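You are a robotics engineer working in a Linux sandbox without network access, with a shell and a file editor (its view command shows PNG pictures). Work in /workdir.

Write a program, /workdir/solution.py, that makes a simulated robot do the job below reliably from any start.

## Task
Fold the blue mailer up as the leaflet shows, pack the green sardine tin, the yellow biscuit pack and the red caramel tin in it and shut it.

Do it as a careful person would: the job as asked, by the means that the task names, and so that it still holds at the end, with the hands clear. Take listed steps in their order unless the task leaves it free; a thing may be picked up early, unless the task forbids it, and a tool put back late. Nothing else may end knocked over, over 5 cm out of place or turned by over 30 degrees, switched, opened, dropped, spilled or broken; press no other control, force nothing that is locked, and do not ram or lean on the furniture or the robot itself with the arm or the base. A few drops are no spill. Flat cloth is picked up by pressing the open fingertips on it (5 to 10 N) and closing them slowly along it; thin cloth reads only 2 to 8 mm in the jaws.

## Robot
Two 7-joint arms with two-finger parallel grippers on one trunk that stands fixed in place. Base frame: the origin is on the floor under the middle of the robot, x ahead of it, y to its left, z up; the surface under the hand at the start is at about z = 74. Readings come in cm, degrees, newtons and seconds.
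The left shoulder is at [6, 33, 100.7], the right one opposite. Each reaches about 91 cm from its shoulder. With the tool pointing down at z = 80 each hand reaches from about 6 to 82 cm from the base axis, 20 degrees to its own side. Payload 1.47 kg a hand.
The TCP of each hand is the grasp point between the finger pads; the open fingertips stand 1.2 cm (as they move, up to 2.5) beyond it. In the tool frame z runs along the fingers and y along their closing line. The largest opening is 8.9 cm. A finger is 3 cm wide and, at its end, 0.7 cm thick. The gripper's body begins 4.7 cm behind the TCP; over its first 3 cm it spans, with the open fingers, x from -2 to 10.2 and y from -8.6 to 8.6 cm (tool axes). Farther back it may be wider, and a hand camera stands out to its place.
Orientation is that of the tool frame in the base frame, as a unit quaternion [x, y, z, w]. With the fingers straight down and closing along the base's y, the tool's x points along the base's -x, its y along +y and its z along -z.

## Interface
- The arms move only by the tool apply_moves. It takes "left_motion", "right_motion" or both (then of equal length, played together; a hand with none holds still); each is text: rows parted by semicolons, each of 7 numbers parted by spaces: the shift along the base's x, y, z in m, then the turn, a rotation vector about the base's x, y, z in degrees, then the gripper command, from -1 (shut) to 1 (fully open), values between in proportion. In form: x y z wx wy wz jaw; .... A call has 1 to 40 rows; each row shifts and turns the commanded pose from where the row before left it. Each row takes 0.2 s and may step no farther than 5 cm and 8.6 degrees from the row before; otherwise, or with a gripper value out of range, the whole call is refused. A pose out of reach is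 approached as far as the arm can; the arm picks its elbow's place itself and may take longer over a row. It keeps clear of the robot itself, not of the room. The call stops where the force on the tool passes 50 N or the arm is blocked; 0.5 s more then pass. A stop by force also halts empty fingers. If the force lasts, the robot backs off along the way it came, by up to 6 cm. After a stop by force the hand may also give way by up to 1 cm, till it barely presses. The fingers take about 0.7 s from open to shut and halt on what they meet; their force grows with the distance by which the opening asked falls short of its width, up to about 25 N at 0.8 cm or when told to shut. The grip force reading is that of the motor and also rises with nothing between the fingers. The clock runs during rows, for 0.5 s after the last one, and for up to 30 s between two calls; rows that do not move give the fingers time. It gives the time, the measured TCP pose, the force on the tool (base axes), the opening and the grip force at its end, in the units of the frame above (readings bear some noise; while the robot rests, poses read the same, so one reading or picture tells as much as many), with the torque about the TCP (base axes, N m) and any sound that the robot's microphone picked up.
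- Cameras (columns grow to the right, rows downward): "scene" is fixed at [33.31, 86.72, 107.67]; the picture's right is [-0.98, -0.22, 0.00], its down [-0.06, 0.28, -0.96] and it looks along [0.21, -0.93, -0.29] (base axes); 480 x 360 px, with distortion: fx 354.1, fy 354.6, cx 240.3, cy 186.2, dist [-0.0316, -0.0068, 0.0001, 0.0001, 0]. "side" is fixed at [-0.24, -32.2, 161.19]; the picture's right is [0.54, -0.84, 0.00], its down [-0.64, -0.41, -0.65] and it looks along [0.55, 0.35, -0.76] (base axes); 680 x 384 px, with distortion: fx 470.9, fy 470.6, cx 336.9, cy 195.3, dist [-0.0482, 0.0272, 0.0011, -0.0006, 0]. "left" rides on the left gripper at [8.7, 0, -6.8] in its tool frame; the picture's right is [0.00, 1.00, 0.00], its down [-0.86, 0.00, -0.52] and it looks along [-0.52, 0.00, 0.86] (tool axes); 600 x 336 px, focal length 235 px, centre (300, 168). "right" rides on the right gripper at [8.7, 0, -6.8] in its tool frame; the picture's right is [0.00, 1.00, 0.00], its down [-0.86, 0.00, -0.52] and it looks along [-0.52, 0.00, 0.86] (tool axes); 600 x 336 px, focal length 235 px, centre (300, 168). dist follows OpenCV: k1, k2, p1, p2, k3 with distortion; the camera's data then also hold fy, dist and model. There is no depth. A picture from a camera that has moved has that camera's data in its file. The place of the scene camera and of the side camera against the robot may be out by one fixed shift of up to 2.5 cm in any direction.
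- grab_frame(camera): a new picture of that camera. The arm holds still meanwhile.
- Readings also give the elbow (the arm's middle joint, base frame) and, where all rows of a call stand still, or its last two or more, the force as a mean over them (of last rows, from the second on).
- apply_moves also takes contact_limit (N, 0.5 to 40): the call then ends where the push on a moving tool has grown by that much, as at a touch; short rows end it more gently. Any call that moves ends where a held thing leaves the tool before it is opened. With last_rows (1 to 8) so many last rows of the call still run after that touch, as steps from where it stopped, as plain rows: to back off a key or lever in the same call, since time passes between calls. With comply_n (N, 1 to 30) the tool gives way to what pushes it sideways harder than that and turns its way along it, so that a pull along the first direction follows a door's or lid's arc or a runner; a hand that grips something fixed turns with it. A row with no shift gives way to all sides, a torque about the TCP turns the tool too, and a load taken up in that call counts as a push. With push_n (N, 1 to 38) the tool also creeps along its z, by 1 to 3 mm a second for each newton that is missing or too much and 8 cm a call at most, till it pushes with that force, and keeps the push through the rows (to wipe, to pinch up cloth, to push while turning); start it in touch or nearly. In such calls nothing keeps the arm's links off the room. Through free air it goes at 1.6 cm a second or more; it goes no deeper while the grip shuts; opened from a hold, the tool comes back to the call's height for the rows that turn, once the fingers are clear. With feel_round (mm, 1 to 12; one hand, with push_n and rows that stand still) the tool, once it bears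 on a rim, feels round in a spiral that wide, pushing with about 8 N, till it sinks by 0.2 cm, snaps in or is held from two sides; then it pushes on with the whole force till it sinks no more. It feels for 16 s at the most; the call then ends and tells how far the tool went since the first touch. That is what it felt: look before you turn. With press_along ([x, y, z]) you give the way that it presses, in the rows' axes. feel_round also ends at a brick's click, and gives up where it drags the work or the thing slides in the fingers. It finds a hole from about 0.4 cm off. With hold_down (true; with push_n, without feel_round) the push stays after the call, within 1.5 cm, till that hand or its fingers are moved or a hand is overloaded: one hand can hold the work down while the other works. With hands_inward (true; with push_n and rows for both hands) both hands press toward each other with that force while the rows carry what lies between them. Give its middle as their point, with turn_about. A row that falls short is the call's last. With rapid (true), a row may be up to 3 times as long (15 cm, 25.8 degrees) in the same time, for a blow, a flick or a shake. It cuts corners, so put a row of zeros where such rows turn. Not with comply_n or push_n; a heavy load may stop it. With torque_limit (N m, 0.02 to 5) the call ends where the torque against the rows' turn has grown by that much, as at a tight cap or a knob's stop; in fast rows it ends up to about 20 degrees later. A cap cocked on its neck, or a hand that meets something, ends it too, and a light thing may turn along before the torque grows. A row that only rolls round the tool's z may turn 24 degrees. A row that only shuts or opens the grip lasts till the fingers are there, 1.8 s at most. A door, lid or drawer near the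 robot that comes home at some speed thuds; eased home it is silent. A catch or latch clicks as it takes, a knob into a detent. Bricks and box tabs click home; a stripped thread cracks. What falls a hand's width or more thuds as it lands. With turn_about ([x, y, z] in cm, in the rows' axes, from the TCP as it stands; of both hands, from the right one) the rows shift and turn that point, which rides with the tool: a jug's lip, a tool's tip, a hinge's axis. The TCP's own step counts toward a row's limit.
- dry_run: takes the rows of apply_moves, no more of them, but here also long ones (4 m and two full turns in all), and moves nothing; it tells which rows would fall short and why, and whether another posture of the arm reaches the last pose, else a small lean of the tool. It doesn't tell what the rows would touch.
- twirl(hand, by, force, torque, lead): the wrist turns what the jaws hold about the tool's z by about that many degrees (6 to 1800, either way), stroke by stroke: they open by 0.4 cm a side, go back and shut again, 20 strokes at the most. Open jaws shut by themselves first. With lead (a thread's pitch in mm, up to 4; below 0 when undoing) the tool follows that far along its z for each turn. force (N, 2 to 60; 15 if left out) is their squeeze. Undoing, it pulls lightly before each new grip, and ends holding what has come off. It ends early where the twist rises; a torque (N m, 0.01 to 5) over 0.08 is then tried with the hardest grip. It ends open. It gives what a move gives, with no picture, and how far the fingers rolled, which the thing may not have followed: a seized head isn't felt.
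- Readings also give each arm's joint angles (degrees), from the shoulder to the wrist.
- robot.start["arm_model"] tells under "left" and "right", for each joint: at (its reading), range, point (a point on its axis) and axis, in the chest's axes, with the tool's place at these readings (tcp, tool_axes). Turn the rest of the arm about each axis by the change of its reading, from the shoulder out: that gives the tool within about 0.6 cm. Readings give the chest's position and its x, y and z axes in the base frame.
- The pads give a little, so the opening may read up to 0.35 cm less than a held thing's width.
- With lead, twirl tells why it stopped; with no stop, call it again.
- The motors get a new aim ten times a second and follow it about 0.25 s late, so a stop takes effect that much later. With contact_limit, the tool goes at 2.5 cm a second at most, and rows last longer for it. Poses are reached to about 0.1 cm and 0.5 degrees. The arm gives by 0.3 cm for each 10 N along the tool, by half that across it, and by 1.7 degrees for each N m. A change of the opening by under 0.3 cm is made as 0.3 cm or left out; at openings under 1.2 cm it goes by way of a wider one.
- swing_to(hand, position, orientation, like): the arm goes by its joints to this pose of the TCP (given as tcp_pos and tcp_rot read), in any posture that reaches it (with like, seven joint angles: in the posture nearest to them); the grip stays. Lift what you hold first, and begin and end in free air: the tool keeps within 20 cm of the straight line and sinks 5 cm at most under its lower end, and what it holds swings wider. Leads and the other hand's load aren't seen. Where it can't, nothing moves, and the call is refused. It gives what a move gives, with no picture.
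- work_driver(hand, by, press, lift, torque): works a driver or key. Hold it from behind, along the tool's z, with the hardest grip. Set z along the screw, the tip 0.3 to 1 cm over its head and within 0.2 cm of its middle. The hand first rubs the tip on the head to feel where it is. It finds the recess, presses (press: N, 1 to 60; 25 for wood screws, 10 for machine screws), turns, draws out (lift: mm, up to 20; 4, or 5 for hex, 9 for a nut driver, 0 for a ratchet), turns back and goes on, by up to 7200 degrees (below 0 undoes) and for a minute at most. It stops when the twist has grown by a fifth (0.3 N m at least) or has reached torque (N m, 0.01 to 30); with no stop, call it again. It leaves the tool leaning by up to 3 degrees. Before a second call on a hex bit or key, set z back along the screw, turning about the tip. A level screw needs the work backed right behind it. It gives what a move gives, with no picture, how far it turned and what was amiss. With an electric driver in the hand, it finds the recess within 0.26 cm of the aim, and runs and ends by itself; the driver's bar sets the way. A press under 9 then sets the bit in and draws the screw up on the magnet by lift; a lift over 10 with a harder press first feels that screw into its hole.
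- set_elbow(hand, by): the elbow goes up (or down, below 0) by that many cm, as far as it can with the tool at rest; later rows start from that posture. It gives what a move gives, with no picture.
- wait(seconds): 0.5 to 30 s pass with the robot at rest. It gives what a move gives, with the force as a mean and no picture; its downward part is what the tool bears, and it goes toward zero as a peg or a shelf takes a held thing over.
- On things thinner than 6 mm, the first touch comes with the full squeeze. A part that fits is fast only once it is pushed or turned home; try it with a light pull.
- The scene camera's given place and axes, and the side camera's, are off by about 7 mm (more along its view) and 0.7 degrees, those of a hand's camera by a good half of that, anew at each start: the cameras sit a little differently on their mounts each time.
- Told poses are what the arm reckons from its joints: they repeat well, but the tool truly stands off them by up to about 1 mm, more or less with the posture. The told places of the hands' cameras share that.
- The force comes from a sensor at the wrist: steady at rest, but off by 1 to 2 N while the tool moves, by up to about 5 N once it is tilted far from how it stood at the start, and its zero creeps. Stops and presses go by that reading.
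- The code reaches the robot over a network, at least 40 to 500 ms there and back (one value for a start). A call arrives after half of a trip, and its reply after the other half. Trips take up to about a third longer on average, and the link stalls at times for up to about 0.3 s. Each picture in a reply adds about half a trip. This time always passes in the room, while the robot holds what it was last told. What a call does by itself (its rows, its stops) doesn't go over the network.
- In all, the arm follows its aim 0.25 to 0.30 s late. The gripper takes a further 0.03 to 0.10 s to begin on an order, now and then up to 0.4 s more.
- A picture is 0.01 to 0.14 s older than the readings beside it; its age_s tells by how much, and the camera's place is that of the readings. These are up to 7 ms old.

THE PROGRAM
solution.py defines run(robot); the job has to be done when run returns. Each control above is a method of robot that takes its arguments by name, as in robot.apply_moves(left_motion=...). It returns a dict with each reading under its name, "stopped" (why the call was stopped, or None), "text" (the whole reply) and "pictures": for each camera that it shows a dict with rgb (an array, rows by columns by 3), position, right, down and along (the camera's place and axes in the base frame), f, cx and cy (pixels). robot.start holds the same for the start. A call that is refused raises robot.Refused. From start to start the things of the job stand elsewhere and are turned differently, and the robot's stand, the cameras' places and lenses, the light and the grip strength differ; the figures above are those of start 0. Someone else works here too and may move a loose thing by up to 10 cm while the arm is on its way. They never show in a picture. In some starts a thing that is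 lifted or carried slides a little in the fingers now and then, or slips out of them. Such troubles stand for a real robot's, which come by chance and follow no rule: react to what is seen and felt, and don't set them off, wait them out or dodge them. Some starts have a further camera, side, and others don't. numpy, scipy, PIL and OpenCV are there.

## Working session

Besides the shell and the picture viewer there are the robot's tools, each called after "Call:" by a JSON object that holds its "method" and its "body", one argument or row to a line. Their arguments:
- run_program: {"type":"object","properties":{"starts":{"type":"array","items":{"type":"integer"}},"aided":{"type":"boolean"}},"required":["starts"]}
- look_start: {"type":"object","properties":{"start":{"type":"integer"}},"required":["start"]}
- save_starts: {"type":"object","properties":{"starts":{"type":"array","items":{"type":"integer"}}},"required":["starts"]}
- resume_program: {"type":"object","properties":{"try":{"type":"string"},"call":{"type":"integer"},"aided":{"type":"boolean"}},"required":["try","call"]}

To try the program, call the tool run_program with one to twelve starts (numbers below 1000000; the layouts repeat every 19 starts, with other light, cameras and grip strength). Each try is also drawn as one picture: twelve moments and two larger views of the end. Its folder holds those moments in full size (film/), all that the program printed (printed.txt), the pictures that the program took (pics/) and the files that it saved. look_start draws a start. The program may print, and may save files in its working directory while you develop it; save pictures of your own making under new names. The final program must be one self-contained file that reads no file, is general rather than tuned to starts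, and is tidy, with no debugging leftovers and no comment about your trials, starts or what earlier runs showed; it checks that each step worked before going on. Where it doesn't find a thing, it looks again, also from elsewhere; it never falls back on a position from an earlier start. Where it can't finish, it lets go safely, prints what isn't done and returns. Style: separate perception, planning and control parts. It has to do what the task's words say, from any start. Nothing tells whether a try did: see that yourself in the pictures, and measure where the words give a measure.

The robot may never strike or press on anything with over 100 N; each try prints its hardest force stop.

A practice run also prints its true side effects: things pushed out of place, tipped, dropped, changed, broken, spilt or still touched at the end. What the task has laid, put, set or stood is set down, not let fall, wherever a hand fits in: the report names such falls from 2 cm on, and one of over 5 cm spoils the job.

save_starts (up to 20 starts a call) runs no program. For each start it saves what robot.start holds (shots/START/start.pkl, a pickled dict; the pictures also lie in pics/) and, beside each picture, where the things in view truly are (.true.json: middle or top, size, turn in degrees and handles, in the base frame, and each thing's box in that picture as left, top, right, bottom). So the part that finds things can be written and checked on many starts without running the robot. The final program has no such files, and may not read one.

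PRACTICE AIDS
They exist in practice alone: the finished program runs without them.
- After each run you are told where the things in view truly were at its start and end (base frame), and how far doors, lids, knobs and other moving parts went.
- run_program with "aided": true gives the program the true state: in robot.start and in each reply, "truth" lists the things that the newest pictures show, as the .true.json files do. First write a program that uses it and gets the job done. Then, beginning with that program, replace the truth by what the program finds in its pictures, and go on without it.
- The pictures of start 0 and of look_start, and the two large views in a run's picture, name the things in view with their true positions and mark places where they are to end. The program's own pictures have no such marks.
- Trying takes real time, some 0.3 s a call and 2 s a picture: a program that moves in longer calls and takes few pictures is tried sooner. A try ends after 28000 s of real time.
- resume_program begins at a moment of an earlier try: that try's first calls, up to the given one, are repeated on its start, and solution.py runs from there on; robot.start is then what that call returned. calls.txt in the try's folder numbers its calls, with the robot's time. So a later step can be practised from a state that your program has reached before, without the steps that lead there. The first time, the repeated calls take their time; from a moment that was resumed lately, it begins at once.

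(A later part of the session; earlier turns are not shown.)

```bash
cd /workdir; ls; ls src dev; wc -l src/*.py dev/*.py; cat B L
```

```text
B
L
X
dev
geo_truth.py
ls_truth.py
pics
runs
shots
solution.py
src
start0
dev:
data.py
edges.pkl
env.py
harness.py
ik1.py
kin.py
lib0.py
lib1.py
lib2.py
rect.py
show.py
steps.py
topdown.py
truth.py

src:
0_geometry.py
1_perception.py
2_poses.py
3_planning.py
4_control.py
5_job.py
   163 src/0_geometry.py
   285 src/1_perception.py
   267 src/2_poses.py
   221 src/3_planning.py
   218 src/4_control.py
   302 src/5_job.py
    17 dev/data.py
     5 dev/env.py
    94 dev/harness.py
    29 dev/ik1.py
    44 dev/kin.py
    34 dev/lib0.py
   177 dev/lib1.py
   253 dev/lib2.py
    16 dev/rect.py
    18 dev/show.py
   300 dev/steps.py
    23 dev/topdown.py
    32 dev/truth.py
  2498 total
#!/bin/bash
# B [until] [run step] : development build
cd /workdir
R=None; [ -n "$2" ] && R="('$(ls -d /workdir/runs/$2_*)', '$3')"
{ cat src/*.py dev/truth.py dev/harness.py; [ -f dev/extra.py ] && cat dev/extra.py; echo "UNTIL = '$1'"; echo "RESUME = $R"; } > solution.py
python3 -c "import ast;ast.parse(open('/workdir/solution.py').read())"
[ -n "$2" ] && { ls -d runs/$2_*; grep "==== $3" runs/$2_*/log.txt; }
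true
#!/bin/bash
# L run [from-step] [width]
f=$(ls -d /workdir/runs/${1:-*}* | tail -1)/log.txt
if [ -n "$2" ]; then sed -n "/==== $2/,\$p" $f; else cat $f; fi | sed 's/  */ /g' | cut -c1-${3:-200}
```

```bash
cd /workdir; cat src/0_geometry.py src/1_perception.py
```

```text
"""Folds the mailer up from its flat blank, packs the three goods in it and shuts it.

Lengths are in cm, angles in degrees and forces in N. The mailer's frame lies on the table under the middle of its
floor, with X towards the right wall and Y towards the lid.

Parts: geometry (the shapes of the things), perception (fits these shapes to pictures), planning (hand poses and
where the mailer should stand for each stage), control (moves the arms) and the job (its steps and their checks).
"""
import re
from collections import namedtuple
from itertools import islice, product

import cv2
import numpy as np
from scipy.spatial.transform import Rotation

# ======================================================================================================================
# Geometry
# ======================================================================================================================

SIDES = {'left': -1, 'right': 1}
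OTHER = {'left': 'right', 'right': 'left'}
TABLE_HEIGHT = 74.0


def vec(*values):
    return np.array(values, float)


def unit(v):
    return np.asarray(v, float) / np.linalg.norm(v)


def sin(angle):
    return np.sin(np.radians(angle))


def cos(angle):
    return np.cos(np.radians(angle))


def wrap(angle, period=360):
    return (angle + period / 2) % period - period / 2


def heading(azimuth):
    return vec(cos(azimuth), sin(azimuth), 0)


def azimuth_of(v):
    return np.degrees(np.arctan2(v[1], v[0]))


def rot_x(angle):
    c, s = cos(angle), sin(angle)
    return vec((1, 0, 0), (0, c, -s), (0, s, c))


def rot_y(angle):
    c, s = cos(angle), sin(angle)
    return vec((c, 0, s), (0, 1, 0), (-s, 0, c))


def rot_z(angle):
    c, s = cos(angle), sin(angle)
    return vec((c, -s, 0), (s, c, 0), (0, 0, 1))


def rot(vector):
    """The rotation matrix of a rotation vector."""
    return cv2.Rodrigues(np.radians(vector, dtype=float))[0]


def rot_vector(matrix):
    return np.degrees(cv2.Rodrigues(np.ascontiguousarray(matrix))[0][:, 0])


UP = vec(0, 0, 1)

# A panel hangs on its parent at `origin`, turned by `turn` in the parent's plane. In its own frame x runs along that
# crease, y away from it and z out of the face that ends up inside. Outlines are convex.
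Panel = namedtuple('Panel', 'name parent origin turn outline')


class Shape:
    """A tree of flat panels of one colour. Its state is a dict of x, y, z, yaw and each crease's angle."""

    def __init__(self, colour, panels, thickness, rise, solid):
        self.colour, self.panels, self.half, self.rise, self.solid = colour, panels, thickness / 2, rise, solid
        self.names = [panel.name for panel in panels]
        self.outlines = [cv2.convexHull(np.float32(panel.outline))[:, 0].astype(float) for panel in panels]
        owners, points, normals, self.bounds = [], [], [], []
        for index, outline in enumerate(self.outlines):
            edges = np.roll(outline, -1, 0) - outline
            outward = np.array([unit((dy, -dx)) for dx, dy in edges])
            self.bounds.append((outward, (outward * outline).sum(1)))
            for corner, edge, normal in zip(outline, edges, outward):
                count = max(1, round(np.linalg.norm(edge) / 0.7))
                points += [corner + edge * (k + 0.5) / count for k in range(count)]
                normals += [normal] * count
                owners += [index] * count
        self.owners, self.points, self.normals = np.array(owners), np.array(points), np.array(normals)

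    def frames(self, state):
        """The rotations and origins of all panels' mid-planes in the base frame."""
        rotations, origins = [rot_z(state['yaw'])], [vec(state['x'], state['y'], state['z'] + self.rise)]
        for panel in self.panels[1:]:
            parent = self.names.index(panel.parent)
            origins.append(origins[parent] + rotations[parent][:, :2] @ panel.origin)
            rotations.append(rotations[parent] @ rot_z(panel.turn) @ rot_x(state[panel.name]))
        return np.array(rotations), np.array(origins)

    def rim(self, state):
        """Points along all panels' outlines in the base frame."""
        rotations, origins = self.frames(state)
        return origins[self.owners] + np.einsum('nij,nj->ni', rotations[self.owners, :, :2], self.points)


def mirrored(points):
    return list(points) + [(-x, y) for x, y in points]


def mailer_panels():
    panels = [Panel('floor', None, None, 0, mirrored([(10.9, -6.65), (10.9, 6.65)])),
              Panel('front', 'floor', (0, -6.65), 180, mirrored([(10.5, -0.1), (10.5, 7.5)])),
              Panel('back', 'floor', (0, 6.65), 0, mirrored([(10.5, -0.1), (10.5, 7.5)])),
              Panel('lid', 'back', (0, 7.5), 0, mirrored([(9.7, -0.1), (9.7, 12.95)])),
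              Panel('tuck', 'lid', (0, 12.95), 0,
                    mirrored([(9.25, -0.1), (9.25, 4.9), (8.95, 5.85), (8.25, 6.6), (7.25, 6.9)]))]
    ear = [(0.3, 0), (7.3, 0), (7.03, 3.8), (5.68, 6.25), (0.8, 6.25), (0.3, 5.8)]
    wing = [(0.1, 0), (12.37, 0), (10.07, 6.58), (5.85, 6.58), (3.8, 5.32), (2.03, 3.72), (0.7, 1.85)]
    for side, m in SIDES.items():
        panels += [
            Panel(f'{side} front ear', 'front', (-m * 10.5, 0), m * 90, [(m * x, y) for x, y in ear]),
            Panel(f'{side} back ear', 'back', (m * 10.5, 0), -m * 90, [(-m * x, y) for x, y in ear]),
            Panel(f'{side} wing', 'lid', (m * 9.7, 0), -m * 90, [(-m * x, y) for x, y in wing]),
            Panel(f'{side} outer wall', 'floor', (m * 10.82, 0), -m * 90, mirrored([(6.8, -0.1), (6.8, 7.55)])),
            Panel(f'{side} wall top', f'{side} outer wall', (0, 7.51), 0, mirrored([(6.35, 0), (6.35, 0.69)])),
            Panel(f'{side} inner wall', f'{side} wall top', (0, 0.69), 0, mirrored([(6.35, 0), (6.05, 7.3)]))]
    return panels


def slab(colour, outline, thickness, rise):
    return Shape(colour, [Panel('body', None, None, 0, outline)], thickness, rise, solid=True)


MAILER = Shape('blue', mailer_panels(), thickness=0.3, rise=0.15, solid=False)
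FLAT = dict.fromkeys(MAILER.names[1:], 0.0)
PLACE = ('x', 'y', 'yaw')

# The shape of a good is its coloured part: the tin's lid, the whole pack, the label. Its z is that of its foot.
Good = namedtuple('Good', 'name length width shape')
GOOD_HEIGHT = 2.0
CARAMELS = Good('red caramel tin', 5.5, 5.5, slab('red', [2.75 * heading(a)[:2] for a in range(0, 360, 15)], 1.0, 1.5))
BISCUITS = Good('yellow biscuit pack', 11.0, 5.0, slab('yellow', mirrored([(5.5, -2.5), (5.5, 2.5)]), 2.0, 1.0))
SARDINES = Good('green sardine tin', 10.2, 5.6, slab('green', mirrored([(4.3, -2.3), (4.3, 2.3)]), 0.0, 2.0))
GOODS = (CARAMELS, BISCUITS, SARDINES)


def place_of(state):
    return vec(state['x'], state['y'], state['z'])


# ======================================================================================================================
# Perception
# ======================================================================================================================

# For each colour: the contrast that shows it, as (more, less) of the channels; the ratio of their difference to their
# sum at which a pixel is undecided; and how far from that ratio it is sure.
COLOURS = {'blue': (lambda r, g, b: (b, r), 0.06, 0.2),
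           'red': (lambda r, g, b: (r, g), 0.36, 0.1),
           'green': (lambda r, g, b: (g, np.maximum(r, b)), 0.04, 0.08),
           'yellow': (lambda r, g, b: (np.minimum(g, r), b), 0.40, 0.08)}

Fit = namedtuple('Fit', 'state mount support share')


class View:
    """A picture with its camera. `mount` corrects the told camera by a shift and a turn in its own axes."""

    def __init__(self, picture, mount=np.zeros(6)):
        self.rgb = cv2.GaussianBlur(np.float32(picture['rgb']), (0, 0), 0.7)
        self.size = vec(*self.rgb.shape[1::-1])
        self.focal, self.centre = picture['f'], vec(picture['cx'], picture['cy']) - 0.5
        self.told_position = vec(*picture['position'])
        self.told_axes = vec(picture['right'], picture['down'], picture['along'])
        self.maps = {}
        self.set_mount(mount)

    def set_mount(self, mount):
        self.mount = mount
        self.position = self.told_position + mount[:3] @ self.told_axes
        self.axes = rot(mount[3:]) @ self.told_axes

    def in_camera(self, points):
        return (points - self.position) @ self.axes.T

    def pixels_of(self, seen):
        return self.centre + self.focal * seen[..., :2] / np.maximum(seen[..., 2:], 1e-3)

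    def project(self, points):
        return self.pixels_of(self.in_camera(points))

    def on_plane(self, pixels, height):
        """Where the rays through these pixels meet a level plane."""
        rays = np.c_[(pixels - self.centre) / self.focal, np.ones(len(pixels))] @ self.axes
        return self.position + rays * (height - self.position[2]) / np.minimum(rays[:, 2:], -1e-3)

    def shows(self, pixels, border=0):
        return ((pixels >= border) & (pixels <= self.size - 1 - border)).all(-1)

    def colour(self, name):
        """Two maps of a colour: a vote from -1 (not it) to 1 (it), and its contrast, which mixes linearly."""
        if name not in self.maps:
            channels, undecided, sure = COLOURS[name]
            more, less = channels(*cv2.split(self.rgb))
            contrast = more - less - undecided * (more + less + 12)
            if name != 'blue':
                contrast = cv2.morphologyEx(contrast, cv2.MORPH_CLOSE, np.ones((5, 5), np.uint8))
            self.maps[name] = np.clip(contrast / (more + less + 12) / sure, -1, 1), contrast
        return self.maps[name]


def sample(image, pixels):
    return cv2.remap(image, np.float32(pixels), None, cv2.INTER_LINEAR)


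def clip_near(polygon, near=2.0):
    """The part of a polygon (camera axes) that lies in front of the camera."""
    if polygon[:, 2].min() >= near:
        return polygon
    kept = []
    for a, b in zip(polygon, np.roll(polygon, -1, 0)):
        if a[2] >= near:
            kept.append(a)
        if (a[2] >= near) != (b[2] >= near):
            kept.append(a + (b - a) * (near - a[2]) / (b[2] - a[2]))
    return np.array(kept)


def silhouette(shape, state, view):
    """The pixels that the shape covers in its own colour."""
    mask = np.zeros(view.rgb.shape[:2], np.uint8)
    for R, origin, outline in zip(*shape.frames(state), shape.outlines):
        lift = R[:, 2] * shape.half * np.sign((view.position - origin) @ R[:, 2])
        face = origin + outline @ R[:, :2].T
        seen = clip_near(view.in_camera(np.r_[face + lift, face - lift] if shape.solid else face + lift))
        if len(seen) > 2:
            cv2.fillConvexPoly(mask, cv2.convexHull(np.int32(16 * view.pixels_of(seen))), 1, shift=4)
    return mask


def agreement(shape, state, views):
    """The sum of the colour's votes over all pixels that the shape covers."""
    total = 0.0
    for view in views:
        mask = silhouette(shape, state, view)
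        total += cv2.mean(view.colour(shape.colour)[0], mask)[0] * cv2.countNonZero(mask)
    return total


def climb(shape, state, views, steps=(4, 2, 1, 0.5)):
    """Shifts and turns the shape for as long as it covers its colour better."""
    best = agreement(shape, state, views)
    for step in steps:
        before = None
        while best != before:
            before = best
            for (key, scale), sign in product((('x', 1), ('y', 1), ('yaw', 2.5)), (1, -1)):
                moved = {**state, key: state[key] + sign * scale * step}
                score = agreement(shape, moved, views)
                if score > best:
                    state, best = moved, score
    return best, state


def scan_crease(state, views, crease, angles):
    """The crease's angle that explains the pictures best; where they leave it open, the one nearest the expected."""
    def merit(angle):
        return agreement(MAILER, {**state, crease: angle}, views) - 2 * abs(angle - state[crease])
    return {**state, crease: float(max(angles, key=merit))}


def first_hits(shape, state, eye, targets, skip):
    """How far each ray from the eye gets before it meets a panel, in parts of the way to its target."""
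    rays, nearest = targets - eye, np.full(len(targets), np.inf)
    for index, (R, origin, (outward, limits)) in enumerate(zip(*shape.frames(state), shape.bounds)):
        start, way = (eye - origin) @ R, rays @ R
        part = -start[2] / (way[:, 2] + 1e-12)
        inside = ((start[:2] + part[:, None] * way[:, :2]) @ outward.T <= limits).all(1)
        nearest = np.where(inside & (part > 0) & (skip != index), np.minimum(nearest, part), nearest)
    return nearest


class Contour:
    """The points of a shape's outline that a view should show against another colour, and where it does."""

    def __init__(self, shape, state, view, reach):
        self.shape, self.view = shape, view
        rotations, origins = (part[shape.owners] for part in shape.frames(state))
        middle = shape.rim(state)
        sight = view.position - middle
        normal = rotations[:, :, 2]
        outward = np.einsum('nij,nj->ni', rotations[:, :, :2], shape.normals)
        facing = np.sign((sight * normal).sum(1))
        far_face = shape.solid & ((sight * outward).sum(1) > 0)
        self.lift = np.where(far_face, -facing, facing) * shape.half
        edge = middle + normal * self.lift[:, None]
        pixels = view.project(edge)
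        tangent = view.project(edge + 0.1 * np.cross(normal, outward)) - pixels
        across = tangent[:, ::-1] * (1, -1) / (np.linalg.norm(tangent, axis=1, keepdims=True) + 1e-9)
        spread = ((view.project(edge + 0.1 * outward) - pixels) * across).sum(1)
        across *= np.sign(spread)[:, None]
        usable = view.shows(pixels, 4) & (view.in_camera(edge)[:, 2] > 3) & (abs(spread) > 0.1)
        if not shape.solid:
            beyond = sample(silhouette(shape, state, view), (pixels + 2.5 * across)[None])[0]
            usable &= (beyond == 0) & (first_hits(shape, state, view.position, middle - 0.2 * outward, shape.owners) > 0.98)
        self.chosen = np.flatnonzero(usable)
        self.expected = len(self.chosen)
        self.across, self.found = across[usable], pixels[usable]
        if self.expected:
            self.search(reach)

    def search(self, reach):
        """Moves each point along its normal to the nearest place where the colour ends, or drops it."""
        offsets = np.arange(-reach - 3, reach + 3.5, 0.5)
        lines = self.found[:, None] + offsets[:, None] * self.across[:, None]
        votes, contrast = (sample(image, lines) for image in self.view.colour(self.shape.colour))
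        votes[~self.view.shows(lines)] = np.nan
        step = np.nan_to_num(np.minimum(votes[:, :-12], votes[:, 2:-10]) - votes[:, 10:-2], nan=-2)
        best = np.argmax(np.minimum(step, 1.5) - 0.02 * abs(offsets[6:-6]), 1)
        rows = np.arange(len(best))
        window = contrast[rows[:, None], best[:, None] + np.arange(13)]
        slopes = np.maximum(window[:, :-1] - window[:, 1:], 0) ** 2 + 1e-6
        offset = offsets[best] + slopes @ (np.arange(12) + 0.5) / 2 / slopes.sum(1)
        clear = (step[rows, best] > 1.25) & (votes[rows, best + 2] > 0.4)
        self.chosen, self.across = self.chosen[clear], self.across[clear]
        self.found = self.found[clear] + offset[clear, None] * self.across

    def misses(self, rotations, origins):
        """How many pixels the outline is off at each point."""
        owners = self.shape.owners[self.chosen]
        local = np.c_[self.shape.points[self.chosen], self.lift[self.chosen]]
        edge = origins[owners] + np.einsum('nij,nj->ni', rotations[owners], local)
        return ((self.view.project(edge) - self.found) * self.across).sum(1)


def refine(shape, state, views, spreads, calibrate=False):
    """Fits the outline to the colour's edges. `spreads` tells which values are free, and how uncertain.

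    With `calibrate` the views' common camera mount is fitted as well.
    """
    keys = list(spreads)
    prior, spread = vec(*(state[key] for key in keys)), vec(*spreads.values())
    if calibrate:
        prior, spread = np.r_[prior, np.zeros(6)], np.r_[spread, [0.4] * 3, [0.4] * 3]

    def unpack(values):
        for view in views if calibrate else ():
            view.set_mount(values[-6:])
        return {**state, **dict(zip(keys, values.tolist()))}

    def misses(values):
        frames = shape.frames(unpack(values))
        return np.concatenate([contour.misses(*frames) for contour in contours])

    values = prior
    for reach, scale in ((12, 5), (8, 3), (5, 1.5), (3, 0.8), (3, 0.8)):
        contours = [Contour(shape, unpack(values), view, reach) for view in views]
        off = misses(values)
        slopes = np.array([(misses(values + nudge) - off) / 0.01 for nudge in 0.01 * np.eye(len(values))]).T
        change = np.zeros(len(values))
        for _ in range(4):
            weights = 0.5 / (scale ** 2 + (off + slopes @ change) ** 2)
            change = np.linalg.solve((slopes.T * weights) @ slopes + np.diag(spread ** -2),
                                     (prior - values) / spread ** 2 - (slopes.T * weights) @ off)
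        values = values + change
    support = int((abs(misses(values)) < 1.5).sum())
    return Fit(unpack(values), views[0].mount, support, support / max(1, sum(c.expected for c in contours)))


def table_map(view, image, xs, ys, height):
    """An image of the view resampled onto the table's plane, rows along x; nan where the view doesn't reach."""
    seen = view.in_camera(np.stack(np.broadcast_arrays(xs[:, None], ys[None], height), -1))
    pixels = view.pixels_of(seen)
    return np.where(view.shows(pixels) & (seen[..., 2] > 1), sample(image, pixels), np.nan)


def find_mailer(views, state):
    """Searches the whole table for the mailer, folded as in `state`. Gives its rough state, or None."""
    xs, ys = np.arange(12.0, 90), np.arange(-70.0, 80)
    votes = np.nansum([table_map(view, view.colour('blue')[0], xs, ys, state['z']) for view in views], 0)
    count, _, stats, centres = cv2.connectedComponentsWithStats(np.uint8(votes > 0.5))
    if count < 2 or stats[1:, cv2.CC_STAT_AREA].max() < 100:
        return None
    column, row = centres[1 + stats[1:, cv2.CC_STAT_AREA].argmax()]
    seeds = [{**state, 'x': xs[0] + row, 'y': ys[0] + column, 'yaw': yaw} for yaw in range(-180, 180, 30)]
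    best = max((climb(MAILER, seed, views, (4, 2)) for seed in seeds), key=lambda result: result[0])
    return climb(MAILER, best[1], views, (1, 0.5))[1]


def track_mailer(views, state, doubts):
    """Fits the mailer to the views, beginning with the expected state. The creases in doubt may be at any angle."""
    def fitted(state):
        for crease in doubts * min(2, len(doubts)):
            state = scan_crease(state, views, crease, np.arange(0, 130, 4))
        off_the_table = MAILER.frames(state)[0][:, 2, 2] < 0.999
        spreads = {name: 4 for name, raised in zip(MAILER.names, off_the_table) if raised}
        return refine(MAILER, state, views, {**spreads, **dict.fromkeys(doubts, 10), 'x': 1, 'y': 1, 'yaw': 3})

    fit = fitted(state)
    if fit.share < 0.6:
        fit = max(fit, fitted(climb(MAILER, state, views)[1]), key=lambda fit: fit.support)
    return fit


def find_good(good, view, height):
    """Searches a view for a good whose foot is at about this height. Gives its fit, or None."""
    shape = good.shape
    size = np.sort(np.ptp(shape.outlines[0], axis=0))
    blobs = cv2.findContours(np.uint8(view.colour(shape.colour)[0] > 0), cv2.RETR_EXTERNAL, cv2.CHAIN_APPROX_SIMPLE)[0]
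    fits = []
    for blob in sorted(blobs, key=cv2.contourArea, reverse=True)[:4]:
        corners = view.on_plane(blob[:, 0], height + shape.rise)[:, :2]
        (x, y), sides, angle = cv2.minAreaRect(np.float32(corners))
        if not (0.4 * size < np.sort(sides)).all() or not (np.sort(sides) < 1.3 * size + 3).all():
            continue
        state = dict(x=x, y=y, z=height, yaw=angle if sides[0] > sides[1] else angle + 90)
        state = climb(shape, state, [view], (1, 0.5, 0.25))[1]
        fits.append(refine(shape, state, [view], dict(x=2, y=2, z=0.5, yaw=10)))
    return max((fit for fit in fits if fit.share > 0.4 and fit.support > 8), key=lambda fit: fit.support, default=None)


def find_table_edge(views, state):
    """The x of the table's front edge: the line across the pictures from which on they show bright wood."""
    xs, ys = np.arange(12, state['x'] - 3, 0.25), state['y'] + np.arange(-45.0, 46)
    steps = []
    for view in views:
        blue = view.colour('blue')
        near_blue = cv2.dilate(np.uint8(blue[0] > 0), np.ones((5, 5), np.uint8)) > 0
        wood = np.where(near_blue, np.nan, np.log(np.maximum(view.rgb[..., 0] - view.rgb[..., 2], 0) + 10))
        strip = table_map(view, np.float32(wood), xs, ys, state['z'])
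        steps.append(strip[6:] - strip[:-6])
    steps = np.concatenate(steps, 1)
    merit = np.nansum(np.clip(steps, -0.6, 0.6), 1) / (np.isfinite(steps).sum(1) + 20)
    return xs[3 + merit.argmax()] if merit.max() > 0.15 else None
```

```bash
cd /workdir; cat src/2_poses.py src/3_planning.py
```

```text
# ======================================================================================================================
# Planning: hand poses. They are given for the right hand in the mailer's frame; the left hand takes their mirror image.
# ======================================================================================================================

Pose = namedtuple('Pose', 'position rotation width')
OPEN = 8.87
FINGER = 0.65
X, Y = vec(1, 0, 0), vec(0, 1, 0)
GATE = vec(26, -10, 22)
LID_CREASE = vec(0, 6.65, 7.65)


class Frame:
    """The mailer's frame as one hand uses it."""

    def __init__(self, state, side):
        self.origin = place_of(state)
        self.axes = rot_z(state['yaw']) * (SIDES[side], 1, 1)
        self.flip = (1, SIDES[side], 1)

    def to_base(self, pose):
        return Pose(self.origin + self.axes @ pose.position, self.axes @ pose.rotation * self.flip, pose.width)

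    def to_local(self, pose):
        return Pose((pose.position - self.origin) @ self.axes, self.axes.T @ pose.rotation * self.flip, pose.width)


def tip_length(width):
    """How far the fingertips stand beyond the TCP at this opening."""
    return np.sqrt(5.5 ** 2 - (width / 2 - 0.9) ** 2) - 2.99


def tips_of(pose):
    return pose.position + pose.rotation[:, 2] * tip_length(pose.width)


def downward(camera, lean=0, towards=0):
    """The fingers down, the camera at this azimuth, the hand leaning towards another."""
    return rot(lean * heading(towards + 90)) @ rot_z(camera - 180) @ np.diag([-1.0, 1.0, -1.0])


def fingers_at(point, rotation, width=0.0, pad=None, inset=(0, 0)):
    """The pose with the middle between the fingertips at a point.

    With `pad`, a direction, the tip of the finger on that side is there instead, or the spot `inset` across and up it.
    """
    offset = vec(0, 0, tip_length(width) - inset[1])
    if pad is not None:
        offset[1] = np.sign(rotation[:, 1] @ pad) * (width / 2 + inset[0])
    return Pose(vec(*point) - rotation @ offset, rotation, width)


def shifted(pose, by, width=None):
    return Pose(pose.position + by, pose.rotation, pose.width if width is None else width)


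def at_gate(pose):
    """The same attitude at the spot beside the mailer where a hand is free to turn."""
    return fingers_at(GATE, pose.rotation, pose.width)


def lookouts():
    return [fingers_at(point, downward(camera), OPEN) for point, camera in (
        ((22, -8, 26), 285), ((22, -8, 26), 255), ((26, -4, 26), 0), ((16, -10, 30), 255), ((30, -8, 20), 340))]


def floor_press(stage):
    """Fingers over the blank, ready to press it on the table without being in the other hand's way."""
    return {'drag': fingers_at((0, 4, 1.5), downward(90), OPEN),
            'front': fingers_at((0, 3, 1.5), downward(90, 35)),
            'back': fingers_at((3, 0, 1.5), downward(180, 25)),
            'side': fingers_at((22.5, 0, 1.5), downward(0), OPEN)}[stage]


# A flat panel is pried up by a pad that presses on its free edge and follows the arc round its crease.
Pry = namedtuple('Pry', 'edge normal away radius angles push camera width lean')
PRY_FRONT = Pry(vec(6.5, -14.15, 0), 270, 270, 7.5, (0, 4, 8, 12, 16, 20, 25, 30, 35), 11, 0, OPEN, 3)
PRY_BACK = Pry(vec(12, 25.85, 0), 71.6, 90, 19.2, (0, 3, 7, 12, 18, 25, 33, 42), 6, 161.6, OPEN, 3)
PRY_SIDE = Pry(vec(26.35, 0, 0), 0, 0, 7.7, (0, 6, 13, 20, 28, 37, 47, 58), 8, 270, 7.0, 4)


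def pry_turn(pry, angle):
    return rot(angle * heading(pry.away - 90))


def pry_pose(pry, angle, depth, height):
    """The pad `depth` into the edge of the panel at this angle."""
    arm, normal = pry.radius * heading(pry.away), heading(pry.normal)
    point = pry.edge - arm + pry_turn(pry, angle) @ (arm - depth * normal) + height * UP
    return fingers_at(point, downward(pry.camera, pry.lean, pry.normal), pry.width, pad=normal)


def pry_outline(pry):
    return [pry_pose(pry, 0, -0.7, 12), pry_pose(pry, 0, -0.7, 0), pry_pose(pry, pry.angles[-1], 0, 0)]


def front_push(angle):
    """The outer fingertip behind the front wall. While that is low, its edge rides up the pad ahead of this angle."""
    radius, lean = np.interp(angle, (4, 9, 65), (6.9, 6.35, 4.75)), np.interp(angle, (55, 100), (20, 0))
    point = vec(6.5, -6.65, 0.15) + rot_x(-angle) @ (0, -radius, -0.15)
    return fingers_at(point, downward(0, lean, 270), 5, pad=-Y)


def front_fold(top):
    """The way under the pried front wall, the sweep that folds it to `top`, and the way out."""
    entry = [fingers_at((6.5, -15.3, z), downward(0, 20, 270), 5, pad=-Y) for z in (4, 0.45)]
    arc = [front_push(angle) for angle in (4, *np.linspace(9, top, 20))]
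    return entry, arc, [front_push(angle) for angle in (125, 105, 85, 70)] + [shifted(front_push(70), 9 * UP)]


def front_hold(angle=90):
    """Open jaws come down over the front wall, which stands at about this angle, and shut on it upright."""
    over = -6.65 - 6 * cos(angle)
    return [fingers_at((6.5, y, z), downward(0), width) for y, z, width in (
        (over, 14, 5.5), (over, 4.95, 5.5), (-6.65, 4.95, 2.5), (-6.65, 4.95, 0))]


def lid_shovel(angle, x=12.6):
    """From the side, the lower finger under the lid's wing while back wall and lid stand at this angle."""
    along, normal = vec(0, cos(angle), sin(angle)), vec(0, -sin(angle), cos(angle))
    dip, skew = np.interp(angle, (0, 60), (36, 0)), np.interp(angle, (0, 80), (0, 28))
    z = -(cos(dip) * (cos(skew) * X + sin(skew) * along) + sin(dip) * normal)
    y = unit(normal - (normal @ z) * z)
    point = vec(x, 6.65, 0.15) + 16.5 * along + np.interp(angle, (0, 30), (0.8, -0.15)) * normal
    return fingers_at(point, np.c_[np.cross(y, z), y, z], np.interp(angle, (20, 70), (OPEN, 1.6)), pad=-normal)


EAR_ATTITUDE = downward(270, 55)


def ear_push(end, angle, radius, height=1.7, gap=0.0):
    """Shut fingers behind the front (end -1) or back (+1) ear at this angle."""
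    along, behind = vec(cos(angle), -end * sin(angle), 0), vec(sin(angle), end * cos(angle), 0)
    stand_off = 0.15 + gap + 0.37 * abs(behind[0]) + 1.6 * abs(behind[1])
    return fingers_at(vec(10.5, 7.15 if end > 0 else -6.65, height) + radius * along + stand_off * behind, EAR_ATTITUDE)


def ear_fold(end, top):
    """The way to the ear, the arc that folds it to `top` and the way out."""
    behind = ear_push(end, 0, 4.3, gap=2)
    entry = [shifted(behind, 12 * UP), behind] if end < 0 else [
        fingers_at((19.5, 0, 2.5), EAR_ATTITUDE), ear_push(end, 0, 9, 2.5, 2), behind]
    arc = [ear_push(end, a, np.interp(a, (80, 135), (4.3, 4.9))) for a in np.linspace(0, top, 13)]
    return entry, arc, [arc[-3], arc[-5], fingers_at((15, 2 * end, 2), EAR_ATTITUDE)]


def in_section(angle):
    """A direction in the upright plane through both side walls."""
    return vec(cos(angle), 0, sin(angle))


def side_raise():
    """One finger goes under the pried side, lifts it up and lets it back part way."""
    def under(outer, inner, radius, lean):
        point = (vec(10.82, 0, 0.15) + 8.2 * in_section(outer) + radius * in_section(outer + inner)
                 + 0.15 * in_section(outer + inner - 90))
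        return fingers_at(point, downward(270, lean), 5, pad=X)
    entry = [under(0, 30, 10.5, 15), under(0, 5, 8.6, 25)]
    lift = [under(0, 7, 6.8, 25), under(0, 18, 5.7, 25), under(0, 35, 4.8, 25)]
    lift += [under(angle, 40, 4.3, np.interp(angle, (15, 40), (25, 0))) for angle in range(10, 81, 10)]
    return entry, lift, [under(60, 30, 5, 0), fingers_at((18, 0, 18), downward(270), 5)]


def wall_push(outer, inner, radius, lean, width):
    """The leading fingertip on the inner wall; `inner` is that wall's angle against the outer one."""
    behind = in_section(outer + inner - 90)
    point = (vec(10.82, 0, 0.15) + 7.51 * in_section(outer) + 0.69 * in_section(outer + inner / 2)
             + radius * in_section(outer + inner) + 0.15 * behind)
    by_its_back = in_section(180 - lean) @ behind < 0
    return fingers_at(point, downward(270, lean), width, pad=-X, inset=(FINGER * by_its_back, 0))


def side_roll():
    """The way behind the raised side, the roll over the ears, and the jaws' way down over the double wall."""
    entry = [fingers_at((27, 0, z), downward(270, 20)) for z in (17, 5)]
    roll = [wall_push(a, min(45, a - 10), 5, 20, np.interp(a, (45, 90), (0, OPEN))) for a in range(30, 91, 10)]
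    roll += [wall_push(91, a, 5.6, 20, OPEN) for a in (60, 75, 90)]
    for a in range(100, 171, 10):
        radius, lean = np.interp(a, (90, 150), (5.6, 4.4)), np.interp(a, (90, 140), (20, 0))
        width = (1 + radius * sin(a) + np.interp(a, (90, 125), (1.8, 0))) / cos(lean)
        roll.append(wall_push(90, a, radius, lean, min(OPEN, width)))
    return entry, roll, [fingers_at((10.45, 0, z), downward(270), 1.5) for z in (3.2, 1.1)]


def ear_press(angle, above=0.0):
    """A fingertip on the top edge of the back ear while the back wall stands at this angle."""
    point = (10.9, 3.07 - 3.2 * sin(angle) + 7.15 * cos(angle), 0.15 + 7 * sin(angle) + 3.2 * cos(angle) + above)
    return fingers_at(point, downward(0), 6.5)


def wall_hold():
    """Open jaws come down over the finished side wall and shut on it."""
    return [fingers_at((10.47, -2.5, z), downward(270), width) for z, width in ((14, 4), (4.2, 4), (4.2, 0))]


def wing_push(angle, radius, gap=0.0, above=0.0):
    """Shut fingers, nearly upright, behind the wing of the standing lid."""
    along, behind = vec(cos(angle), -sin(angle), 0), vec(sin(angle), cos(angle), 0)
    R = rot_x(np.interp(angle, (20, 130), (0, 32))) @ downward(270, 12)
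    stand_off = 0.15 + gap + 1.6 * abs(behind @ R[:, 0]) + FINGER * abs(behind @ R[:, 1])
    return fingers_at(vec(9.7, 6.85, 13.4 + above) + radius * along + stand_off * behind, R)


def wing_fold(top):
    entry = [fingers_at((21, 0, 23), downward(270, 12)), wing_push(0, 6.5, 2.5, 9), wing_push(0, 5.2, 2.5)]
    arc = [wing_push(a, np.interp(a, (0, 60, 150), (5.2, 4.6, 5.0))) for a in np.linspace(0, top, 19)]
    return entry, arc, arc[-2:9:-2] + [wing_push(85, 4.5, 2), wing_push(70, 4.5, 8, 6)]


def along_lid(angle):
    return vec(0, -sin(angle), cos(angle))


def off_lid(angle):
    return vec(0, cos(angle), sin(angle))


def tuck_fork(angle, roll, width, x=6.0):
    """From the side, the jaws as a fork round the tuck flap of the standing lid."""
    across = -along_lid(roll)
    point = LID_CREASE + vec(x, 0.15, 12.95) + 4 * along_lid(angle)
    return fingers_at(point, np.c_[across, np.cross(-X, across), -X], width)


def tuck_fold(top):
    arc = [tuck_fork(a, a + 17, 1.3) for a in np.linspace(13, top, 14)]
    entry = [tuck_fork(0, 30, 4.5, 22), tuck_fork(0, 30, 4.5)]
    return entry, arc, arc[-2:6:-1] + [tuck_fork(58, 62, 4), tuck_fork(58, 62, 4), tuck_fork(58, 62, 4, 22)]


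def straddle(lid, tuck, lean, slack):
    """From above, one fingertip on the tuck flap and the other on the lid."""
    edge = LID_CREASE + 12.95 * along_lid(lid)
    front = edge + 3.8 * along_lid(lid + tuck) + 0.15 * off_lid(lid + tuck)
    rearward = rot_x(lean) @ Y
    to_lid = (0.15 - (front - LID_CREASE) @ off_lid(lid)) / (rearward @ off_lid(lid))
    width = min(OPEN, max(to_lid, (edge - front) @ rearward + 0.3) + slack)
    return fingers_at(front, rot_x(lean) @ downward(0), width, pad=-rearward)


def lid_press(angle, lean=0, width=OPEN):
    point = LID_CREASE + 7.2 * along_lid(angle) + 0.15 * off_lid(angle)
    return fingers_at(point, rot_x(lean) @ downward(0), width, pad=Y)


def lid_shut():
    """The way over the lid, the swing that steers the tuck flap in behind the front wall, and the press home."""
    swing = [straddle(*stage) for stage in (
        (0, 25, 0, 4), (0, 55, 0, 2.8), (2, 70, 0, 2), (5, 85, 0, 1.6), (10, 98, 0, 1), (20, 108, 0, 0.3),
        (30, 116, 0, 0), (40, 121, 3, 0), (50, 121, 8, 0), (56, 120, 11, 0), (62, 117, 14, 0), (68, 108, 17, 0))]
    entry = [fingers_at((18, -3, 28), downward(0), 7), fingers_at((0, 4, 28), downward(0), 7), swing[0]]
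    return entry, swing[1:], [lid_press(69, 8, 7.5)] + [lid_press(angle) for angle in (70, 76, 82, 87, 90, 92)]


def over_box(x, y, z, turn=0.0, width=0.0):
    """The attitude in which a hand fits into the box: the jaws across it, the camera over the front wall."""
    return fingers_at((x, y, z), downward(270 + turn), width)


def hand_corners(pose):
    """The outermost points of the fingers and of the gripper's body."""
    half = pose.width / 2
    corners = [(x, side * y, z) for side in (-1, 0, 1) for xs, y, z in (
        ((-1.5, 1.5), half + FINGER, tip_length(pose.width)), ((-2, 4, 10.2), half + 4.2, -4.7)) for x in xs]
    return pose.position + vec(*corners) @ pose.rotation.T


# ======================================================================================================================
# Planning: the arms' reach, and where the mailer should stand
# ======================================================================================================================

def between(start, end, part):
    """The pose part of the way along the straight move from one pose to another."""
    turn = rot(part * rot_vector(end.rotation @ start.rotation.T))
    return Pose(start.position + part * (end.position - start.position), turn @ start.rotation, end.width)


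def steps_between(start, end, length, turn):
    """In how many steps of at most this length and turn the move is made."""
    return int(np.ceil(max(1, np.linalg.norm(end.position - start.position) / length - 1e-6,
                           np.linalg.norm(rot_vector(end.rotation @ start.rotation.T)) / turn - 1e-6)))


def filled_in(poses, length=8, turn=25):
    path = poses[:1]
    for start, end in zip(poses, poses[1:]):
        count = steps_between(start, end, length, turn)
        path += [between(start, end, k / count) for k in range(1, count)] + [end]
    return path


class ArmModel:
    """The kinematics of one arm, from the joint axes that the robot tells. Joint angles are in radians."""

    def __init__(self, start, side):
        model, chest = start['arm_model'][side], vec(*start['chest position'])
        self.zero, self.limits = np.radians(model['at']), np.radians(model['range'])
        self.points, self.tcp = vec(*model['point']) + chest, vec(*model['tcp']) + chest
        self.axes = np.array([unit(axis) for axis in model['axis']])
        self.tool = Rotation.from_matrix(vec(*model['tool_axes']).T).as_matrix()
        self.crosses = np.array([np.cross(np.eye(3), axis) for axis in self.axes])
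        self.shoulder = self.points[0]

    def forward(self, joints):
        """The TCP's position and rotation, and each joint's point and axis."""
        by = (joints - self.zero)[:, None, None]
        turns = np.eye(3) + np.sin(by) * self.crosses + (1 - np.cos(by)) * self.crosses @ self.crosses
        R, shift, points, axes = np.eye(3), np.zeros(3), np.empty((7, 3)), np.empty((7, 3))
        for i in range(7):
            points[i], axes[i] = R @ self.points[i] + shift, R @ self.axes[i]
            R = R @ turns[i]
            shift = points[i] - R @ self.points[i]
        return R @ self.tcp + shift, R @ self.tool, points, axes

    def solve(self, joints, pose, swivel):
        """Joint angles near the given ones that reach the pose with the elbow so swivelled, and the miss that is left."""
        for _ in range(12):
            position, rotation, points, axes = self.forward(joints)
            miss = np.r_[pose.position - position, 20 * np.radians(rot_vector(pose.rotation @ rotation.T))]
            if np.linalg.norm(miss) < 0.1:
                break
            J = np.c_[np.c_[np.cross(axes, position - points), 20 * axes], 2 * np.eye(7)[2]]
            joints = joints + np.linalg.solve(J @ J.T + 2 * np.eye(7), J @ np.r_[miss, 2 * (swivel - joints[2])])
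        return joints, np.linalg.norm(miss)

    def margin(self, joints, poses):
        """The least room, in degrees, that the joints keep to their ends, a stretched arm and a whirling wrist."""
        least, swivel = 180.0, joints[2]
        for pose in filled_in(poses):
            before = joints
            joints, miss = self.solve(joints, pose, swivel)
            room = np.degrees(np.minimum(joints - self.limits[:, 0], self.limits[:, 1] - joints)).min()
            stretch, whirl = np.degrees(joints[3]) - 30, 60 - np.degrees(abs(joints - before)[4])
            least = min(least, room, stretch / 1.5, whirl, 180 if miss < 0.3 else -miss)
            if least < -15:
                break
        return least

    def first_joints(self, pose, swivel):
        """The joint angles for a pose, found by way of the plain posture with the fingers down."""
        bearing = azimuth_of(pose.position - 25 * pose.rotation[:, 2] - self.shoulder)
        joints = np.radians([bearing - 0.7 * swivel, 10, swivel, 100, 0, 70, 0])
        position, rotation = self.forward(joints)[:2]
        axis = np.cross(rotation[:, 2], pose.rotation[:, 2]) + 1e-9
        tilt = unit(axis) * np.degrees(np.arctan2(np.linalg.norm(axis), rotation[:, 2] @ pose.rotation[:, 2]))
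        for part in (0.33, 0.67, 1):
            on_the_way = Pose(position + part * (pose.position - position), rot(part * tilt) @ rotation, 0)
            joints = self.solve(joints, on_the_way, np.radians(swivel))[0]
        _, rotation, _, axes = self.forward(joints)
        joints[6] = np.radians(wrap(np.degrees(joints[6]) + rot_vector(pose.rotation @ rotation.T) @ axes[6]))
        return self.solve(joints, pose, np.radians(swivel))[0]

    def posture(self, poses):
        """The joint angles to begin a path in, the elbow as upright as the path allows, and their margin."""
        best = None
        for outward in (0, 25, -25, 45, 65):
            joints = self.first_joints(poses[0], -np.sign(self.shoulder[1]) * outward)
            margin = self.margin(joints, poses) - abs(outward) / 12
            if best is None or margin > best[1]:
                best = joints, margin
            if margin > 18:
                break
        return best


def parking(side, mailer):
    """The base pose in which an idle hand waits, well to its side of the mailer and looking at it."""
    y = np.clip(mailer['y'] - SIDES[side] * 42, -45, 62)
    return fingers_at((38, y, mailer['z'] + 26), downward(-90 * SIDES[side]), OPEN)


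def survey_poses(model, mailer):
    """Base poses that show the flat blank from three sides and heights, which reveals how the camera is mounted."""
    way = (place_of(mailer) + 5 * heading(mailer['yaw'] + 90) - model.shoulder) * (1, 1, 0)
    spot = (model.shoulder + unit(way) * np.clip(np.linalg.norm(way), 40, 57)) * (1, 1, 0) + mailer['z'] * UP
    poses = []
    for turn, height in ((-90, 25), (-150, 14), (90, 21)):
        camera = azimuth_of(way) + turn
        poses.append(fingers_at(spot + (0.6 * height - 3.3) * heading(camera) + height * UP, downward(camera), OPEN))
    return poses


def sketch(*parts):
    """A few poses that stand for a whole path."""
    return [pose for part in parts for pose in part[:-1:4] + part[-1:]]


def gated(*parts):
    return [at_gate(parts[0][0])] + sketch(*parts)


def from_above(pose):
    return [shifted(pose, 12 * UP), pose]


# A stage is a part of the job for which the mailer stays in one place: the x, y and yaw that suit the arms best, and
# the paths that the hands take there.
Stage = namedtuple('Stage', 'station paths')
HOLD, WALL_HOLD = gated(front_hold()), gated(wall_hold())
EARS, RAISE = gated(*ear_fold(-1, 142), *ear_fold(1, 142)), gated(pry_outline(PRY_SIDE), *side_raise())
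ROLL, WING = gated(*side_roll()), gated(*wing_fold(180))
SHOVEL = gated([lid_shovel(0, 22)], [lid_shovel(angle) for angle in range(0, 147, 7)], [lid_shovel(80, 24)])
FLAT_STAGE = Stage((43, 28, -79), [
    ('left', SHOVEL), ('right', sketch(pry_outline(PRY_FRONT), *front_fold(143))),
    ('left', from_above(floor_press('front'))), ('left', gated(pry_outline(PRY_BACK))), ('left', HOLD),
    ('right', gated([floor_press('back')])), ('right', gated([floor_press('side')]))])
RIGHT_STAGE = Stage((43, 31, -104), [('left', HOLD), ('right', RAISE), ('right', EARS)])
LEFT_STAGE = Stage((44, 30, -99), [('right', HOLD), ('left', RAISE), ('left', EARS)])
LOCK_STAGE = Stage((44, 30, -101), [('right', HOLD), ('right', ROLL), ('left', ROLL), ('left', WING),
                                    ('left', gated([ear_press(72, 6), ear_press(90)])), ('right', WALL_HOLD)])
PACK_STAGE = Stage((44, 18, -100), [('right', WALL_HOLD), ('right', gated([over_box(0, -2, 12), over_box(-3, 0, 1)]))])
SHUT_STAGE = Stage((47, 20, -92), [('left', HOLD), ('right', gated(*tuck_fold(116))), ('right', WING),
                                   ('left', gated(*lid_shut()))])

Block = namedtuple('Block', 'x y yaw length width top')


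def way_between(start, end):
    """The mailer's states, a short step apart, on the straight way to another place."""
    by = vec(end['x'] - start['x'], end['y'] - start['y'], wrap(end['yaw'] - start['yaw']))
    parts = np.linspace(0, 1, 2 + int(max(np.linalg.norm(by[:2]) / 1.5, abs(by[2]) / 4)))
    return [{**start, **{key: start[key] + part * change for key, change in zip(PLACE, by)}} for part in parts]


class Site:
    """The free part of the table: between its front edge and the strip where the leaflet stands, round the goods."""

    def __init__(self, models, mailer, goods, edge):
        self.models, rim = models, MAILER.rim(mailer)
        self.near = rim[MAILER.owners == 0, 0].min() if edge is None else edge
        self.far = max(rim[:, 0].max() + 0.3, 0 if edge is None else edge + 53)
        row = vec(*(place_of(state)[:2] for state in goods.values()))
        along = np.linalg.svd(row - row.mean(0))[2][0]
        self.board = Block(*row.mean(0), azimuth_of(along), 30, 15, mailer['z'] + 1)
        self.goods = goods

    def blocks(self):
        return [self.board] + [Block(state['x'], state['y'], state['yaw'], good.length, good.width, state['z'] + GOOD_HEIGHT)
                               for good, state in self.goods.items()]

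    def is_free(self, points, room):
        for block in self.blocks():
            offsets = abs((points - (block.x, block.y, 0)) @ rot_z(block.yaw))
            if ((offsets[:, :2] < vec(block.length, block.width) / 2 + room).all(1) & (points[:, 2] < block.top + 0.7)).any():
                return False
        return points[:, 0].max() <= self.far

    def way(self, mailer, station):
        """A free way for the mailer: turning as it goes, else after it; None if there is neither."""
        shifted_only = {**station, 'yaw': mailer['yaw']}
        ways = way_between(mailer, station), way_between(mailer, shifted_only) + way_between(shifted_only, station)[1:]
        return next((way for way in ways if all(self.is_free(MAILER.rim(state), 0) for state in way[2:])), None)

    def allows(self, stage, mailer, station):
        """Whether the mailer can be slid to this station, and the hands have room for the stage's work there."""
        rim = MAILER.rim(station)
        if rim[MAILER.owners == 0, 0].min() < self.near - 0.5 or not self.is_free(rim, 0 if station is mailer else 1):
            return False
        hands = [hand_corners(Frame(station, side).to_base(pose)) for side, path in stage.paths for pose in path]
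        return self.is_free(np.concatenate(hands), 1) and self.way(mailer, station) is not None

    def margin(self, stage, station, floor):
        """The least margin of the stage's paths; it gives up once that is under `floor`."""
        least = np.inf
        for side, path in stage.paths:
            least = min(least, self.models[side].posture([Frame(station, side).to_base(pose) for pose in path])[1])
            if least < floor:
                break
        return least

    def station(self, stage, mailer):
        """Where the mailer should stand for a stage: where it is, if that is near enough; None if nowhere will do."""
        offsets = sorted(product(range(-12, 13, 2), range(-12, 22, 3), range(-24, 25, 6)),
                         key=lambda by: np.linalg.norm(vec(*by) * (1, 0.8, 0.5)))
        stations = ({**mailer, **dict(zip(PLACE, vec(*by) + stage.station))} for by in offsets)
        best, best_margin = None, -3
        for station in islice((station for station in stations if self.allows(stage, mailer, station)), 60):
            margin = self.margin(stage, station, best_margin)
            if margin > best_margin:
                best, best_margin = station, margin
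            if margin >= 11:
                break
        near = best is None or len(way_between(mailer, best)) <= 3
        if near and self.allows(stage, mailer, mailer) and self.margin(stage, mailer, -3) > np.clip(best_margin - 4, -3, 8):
            return mailer
        return best
```

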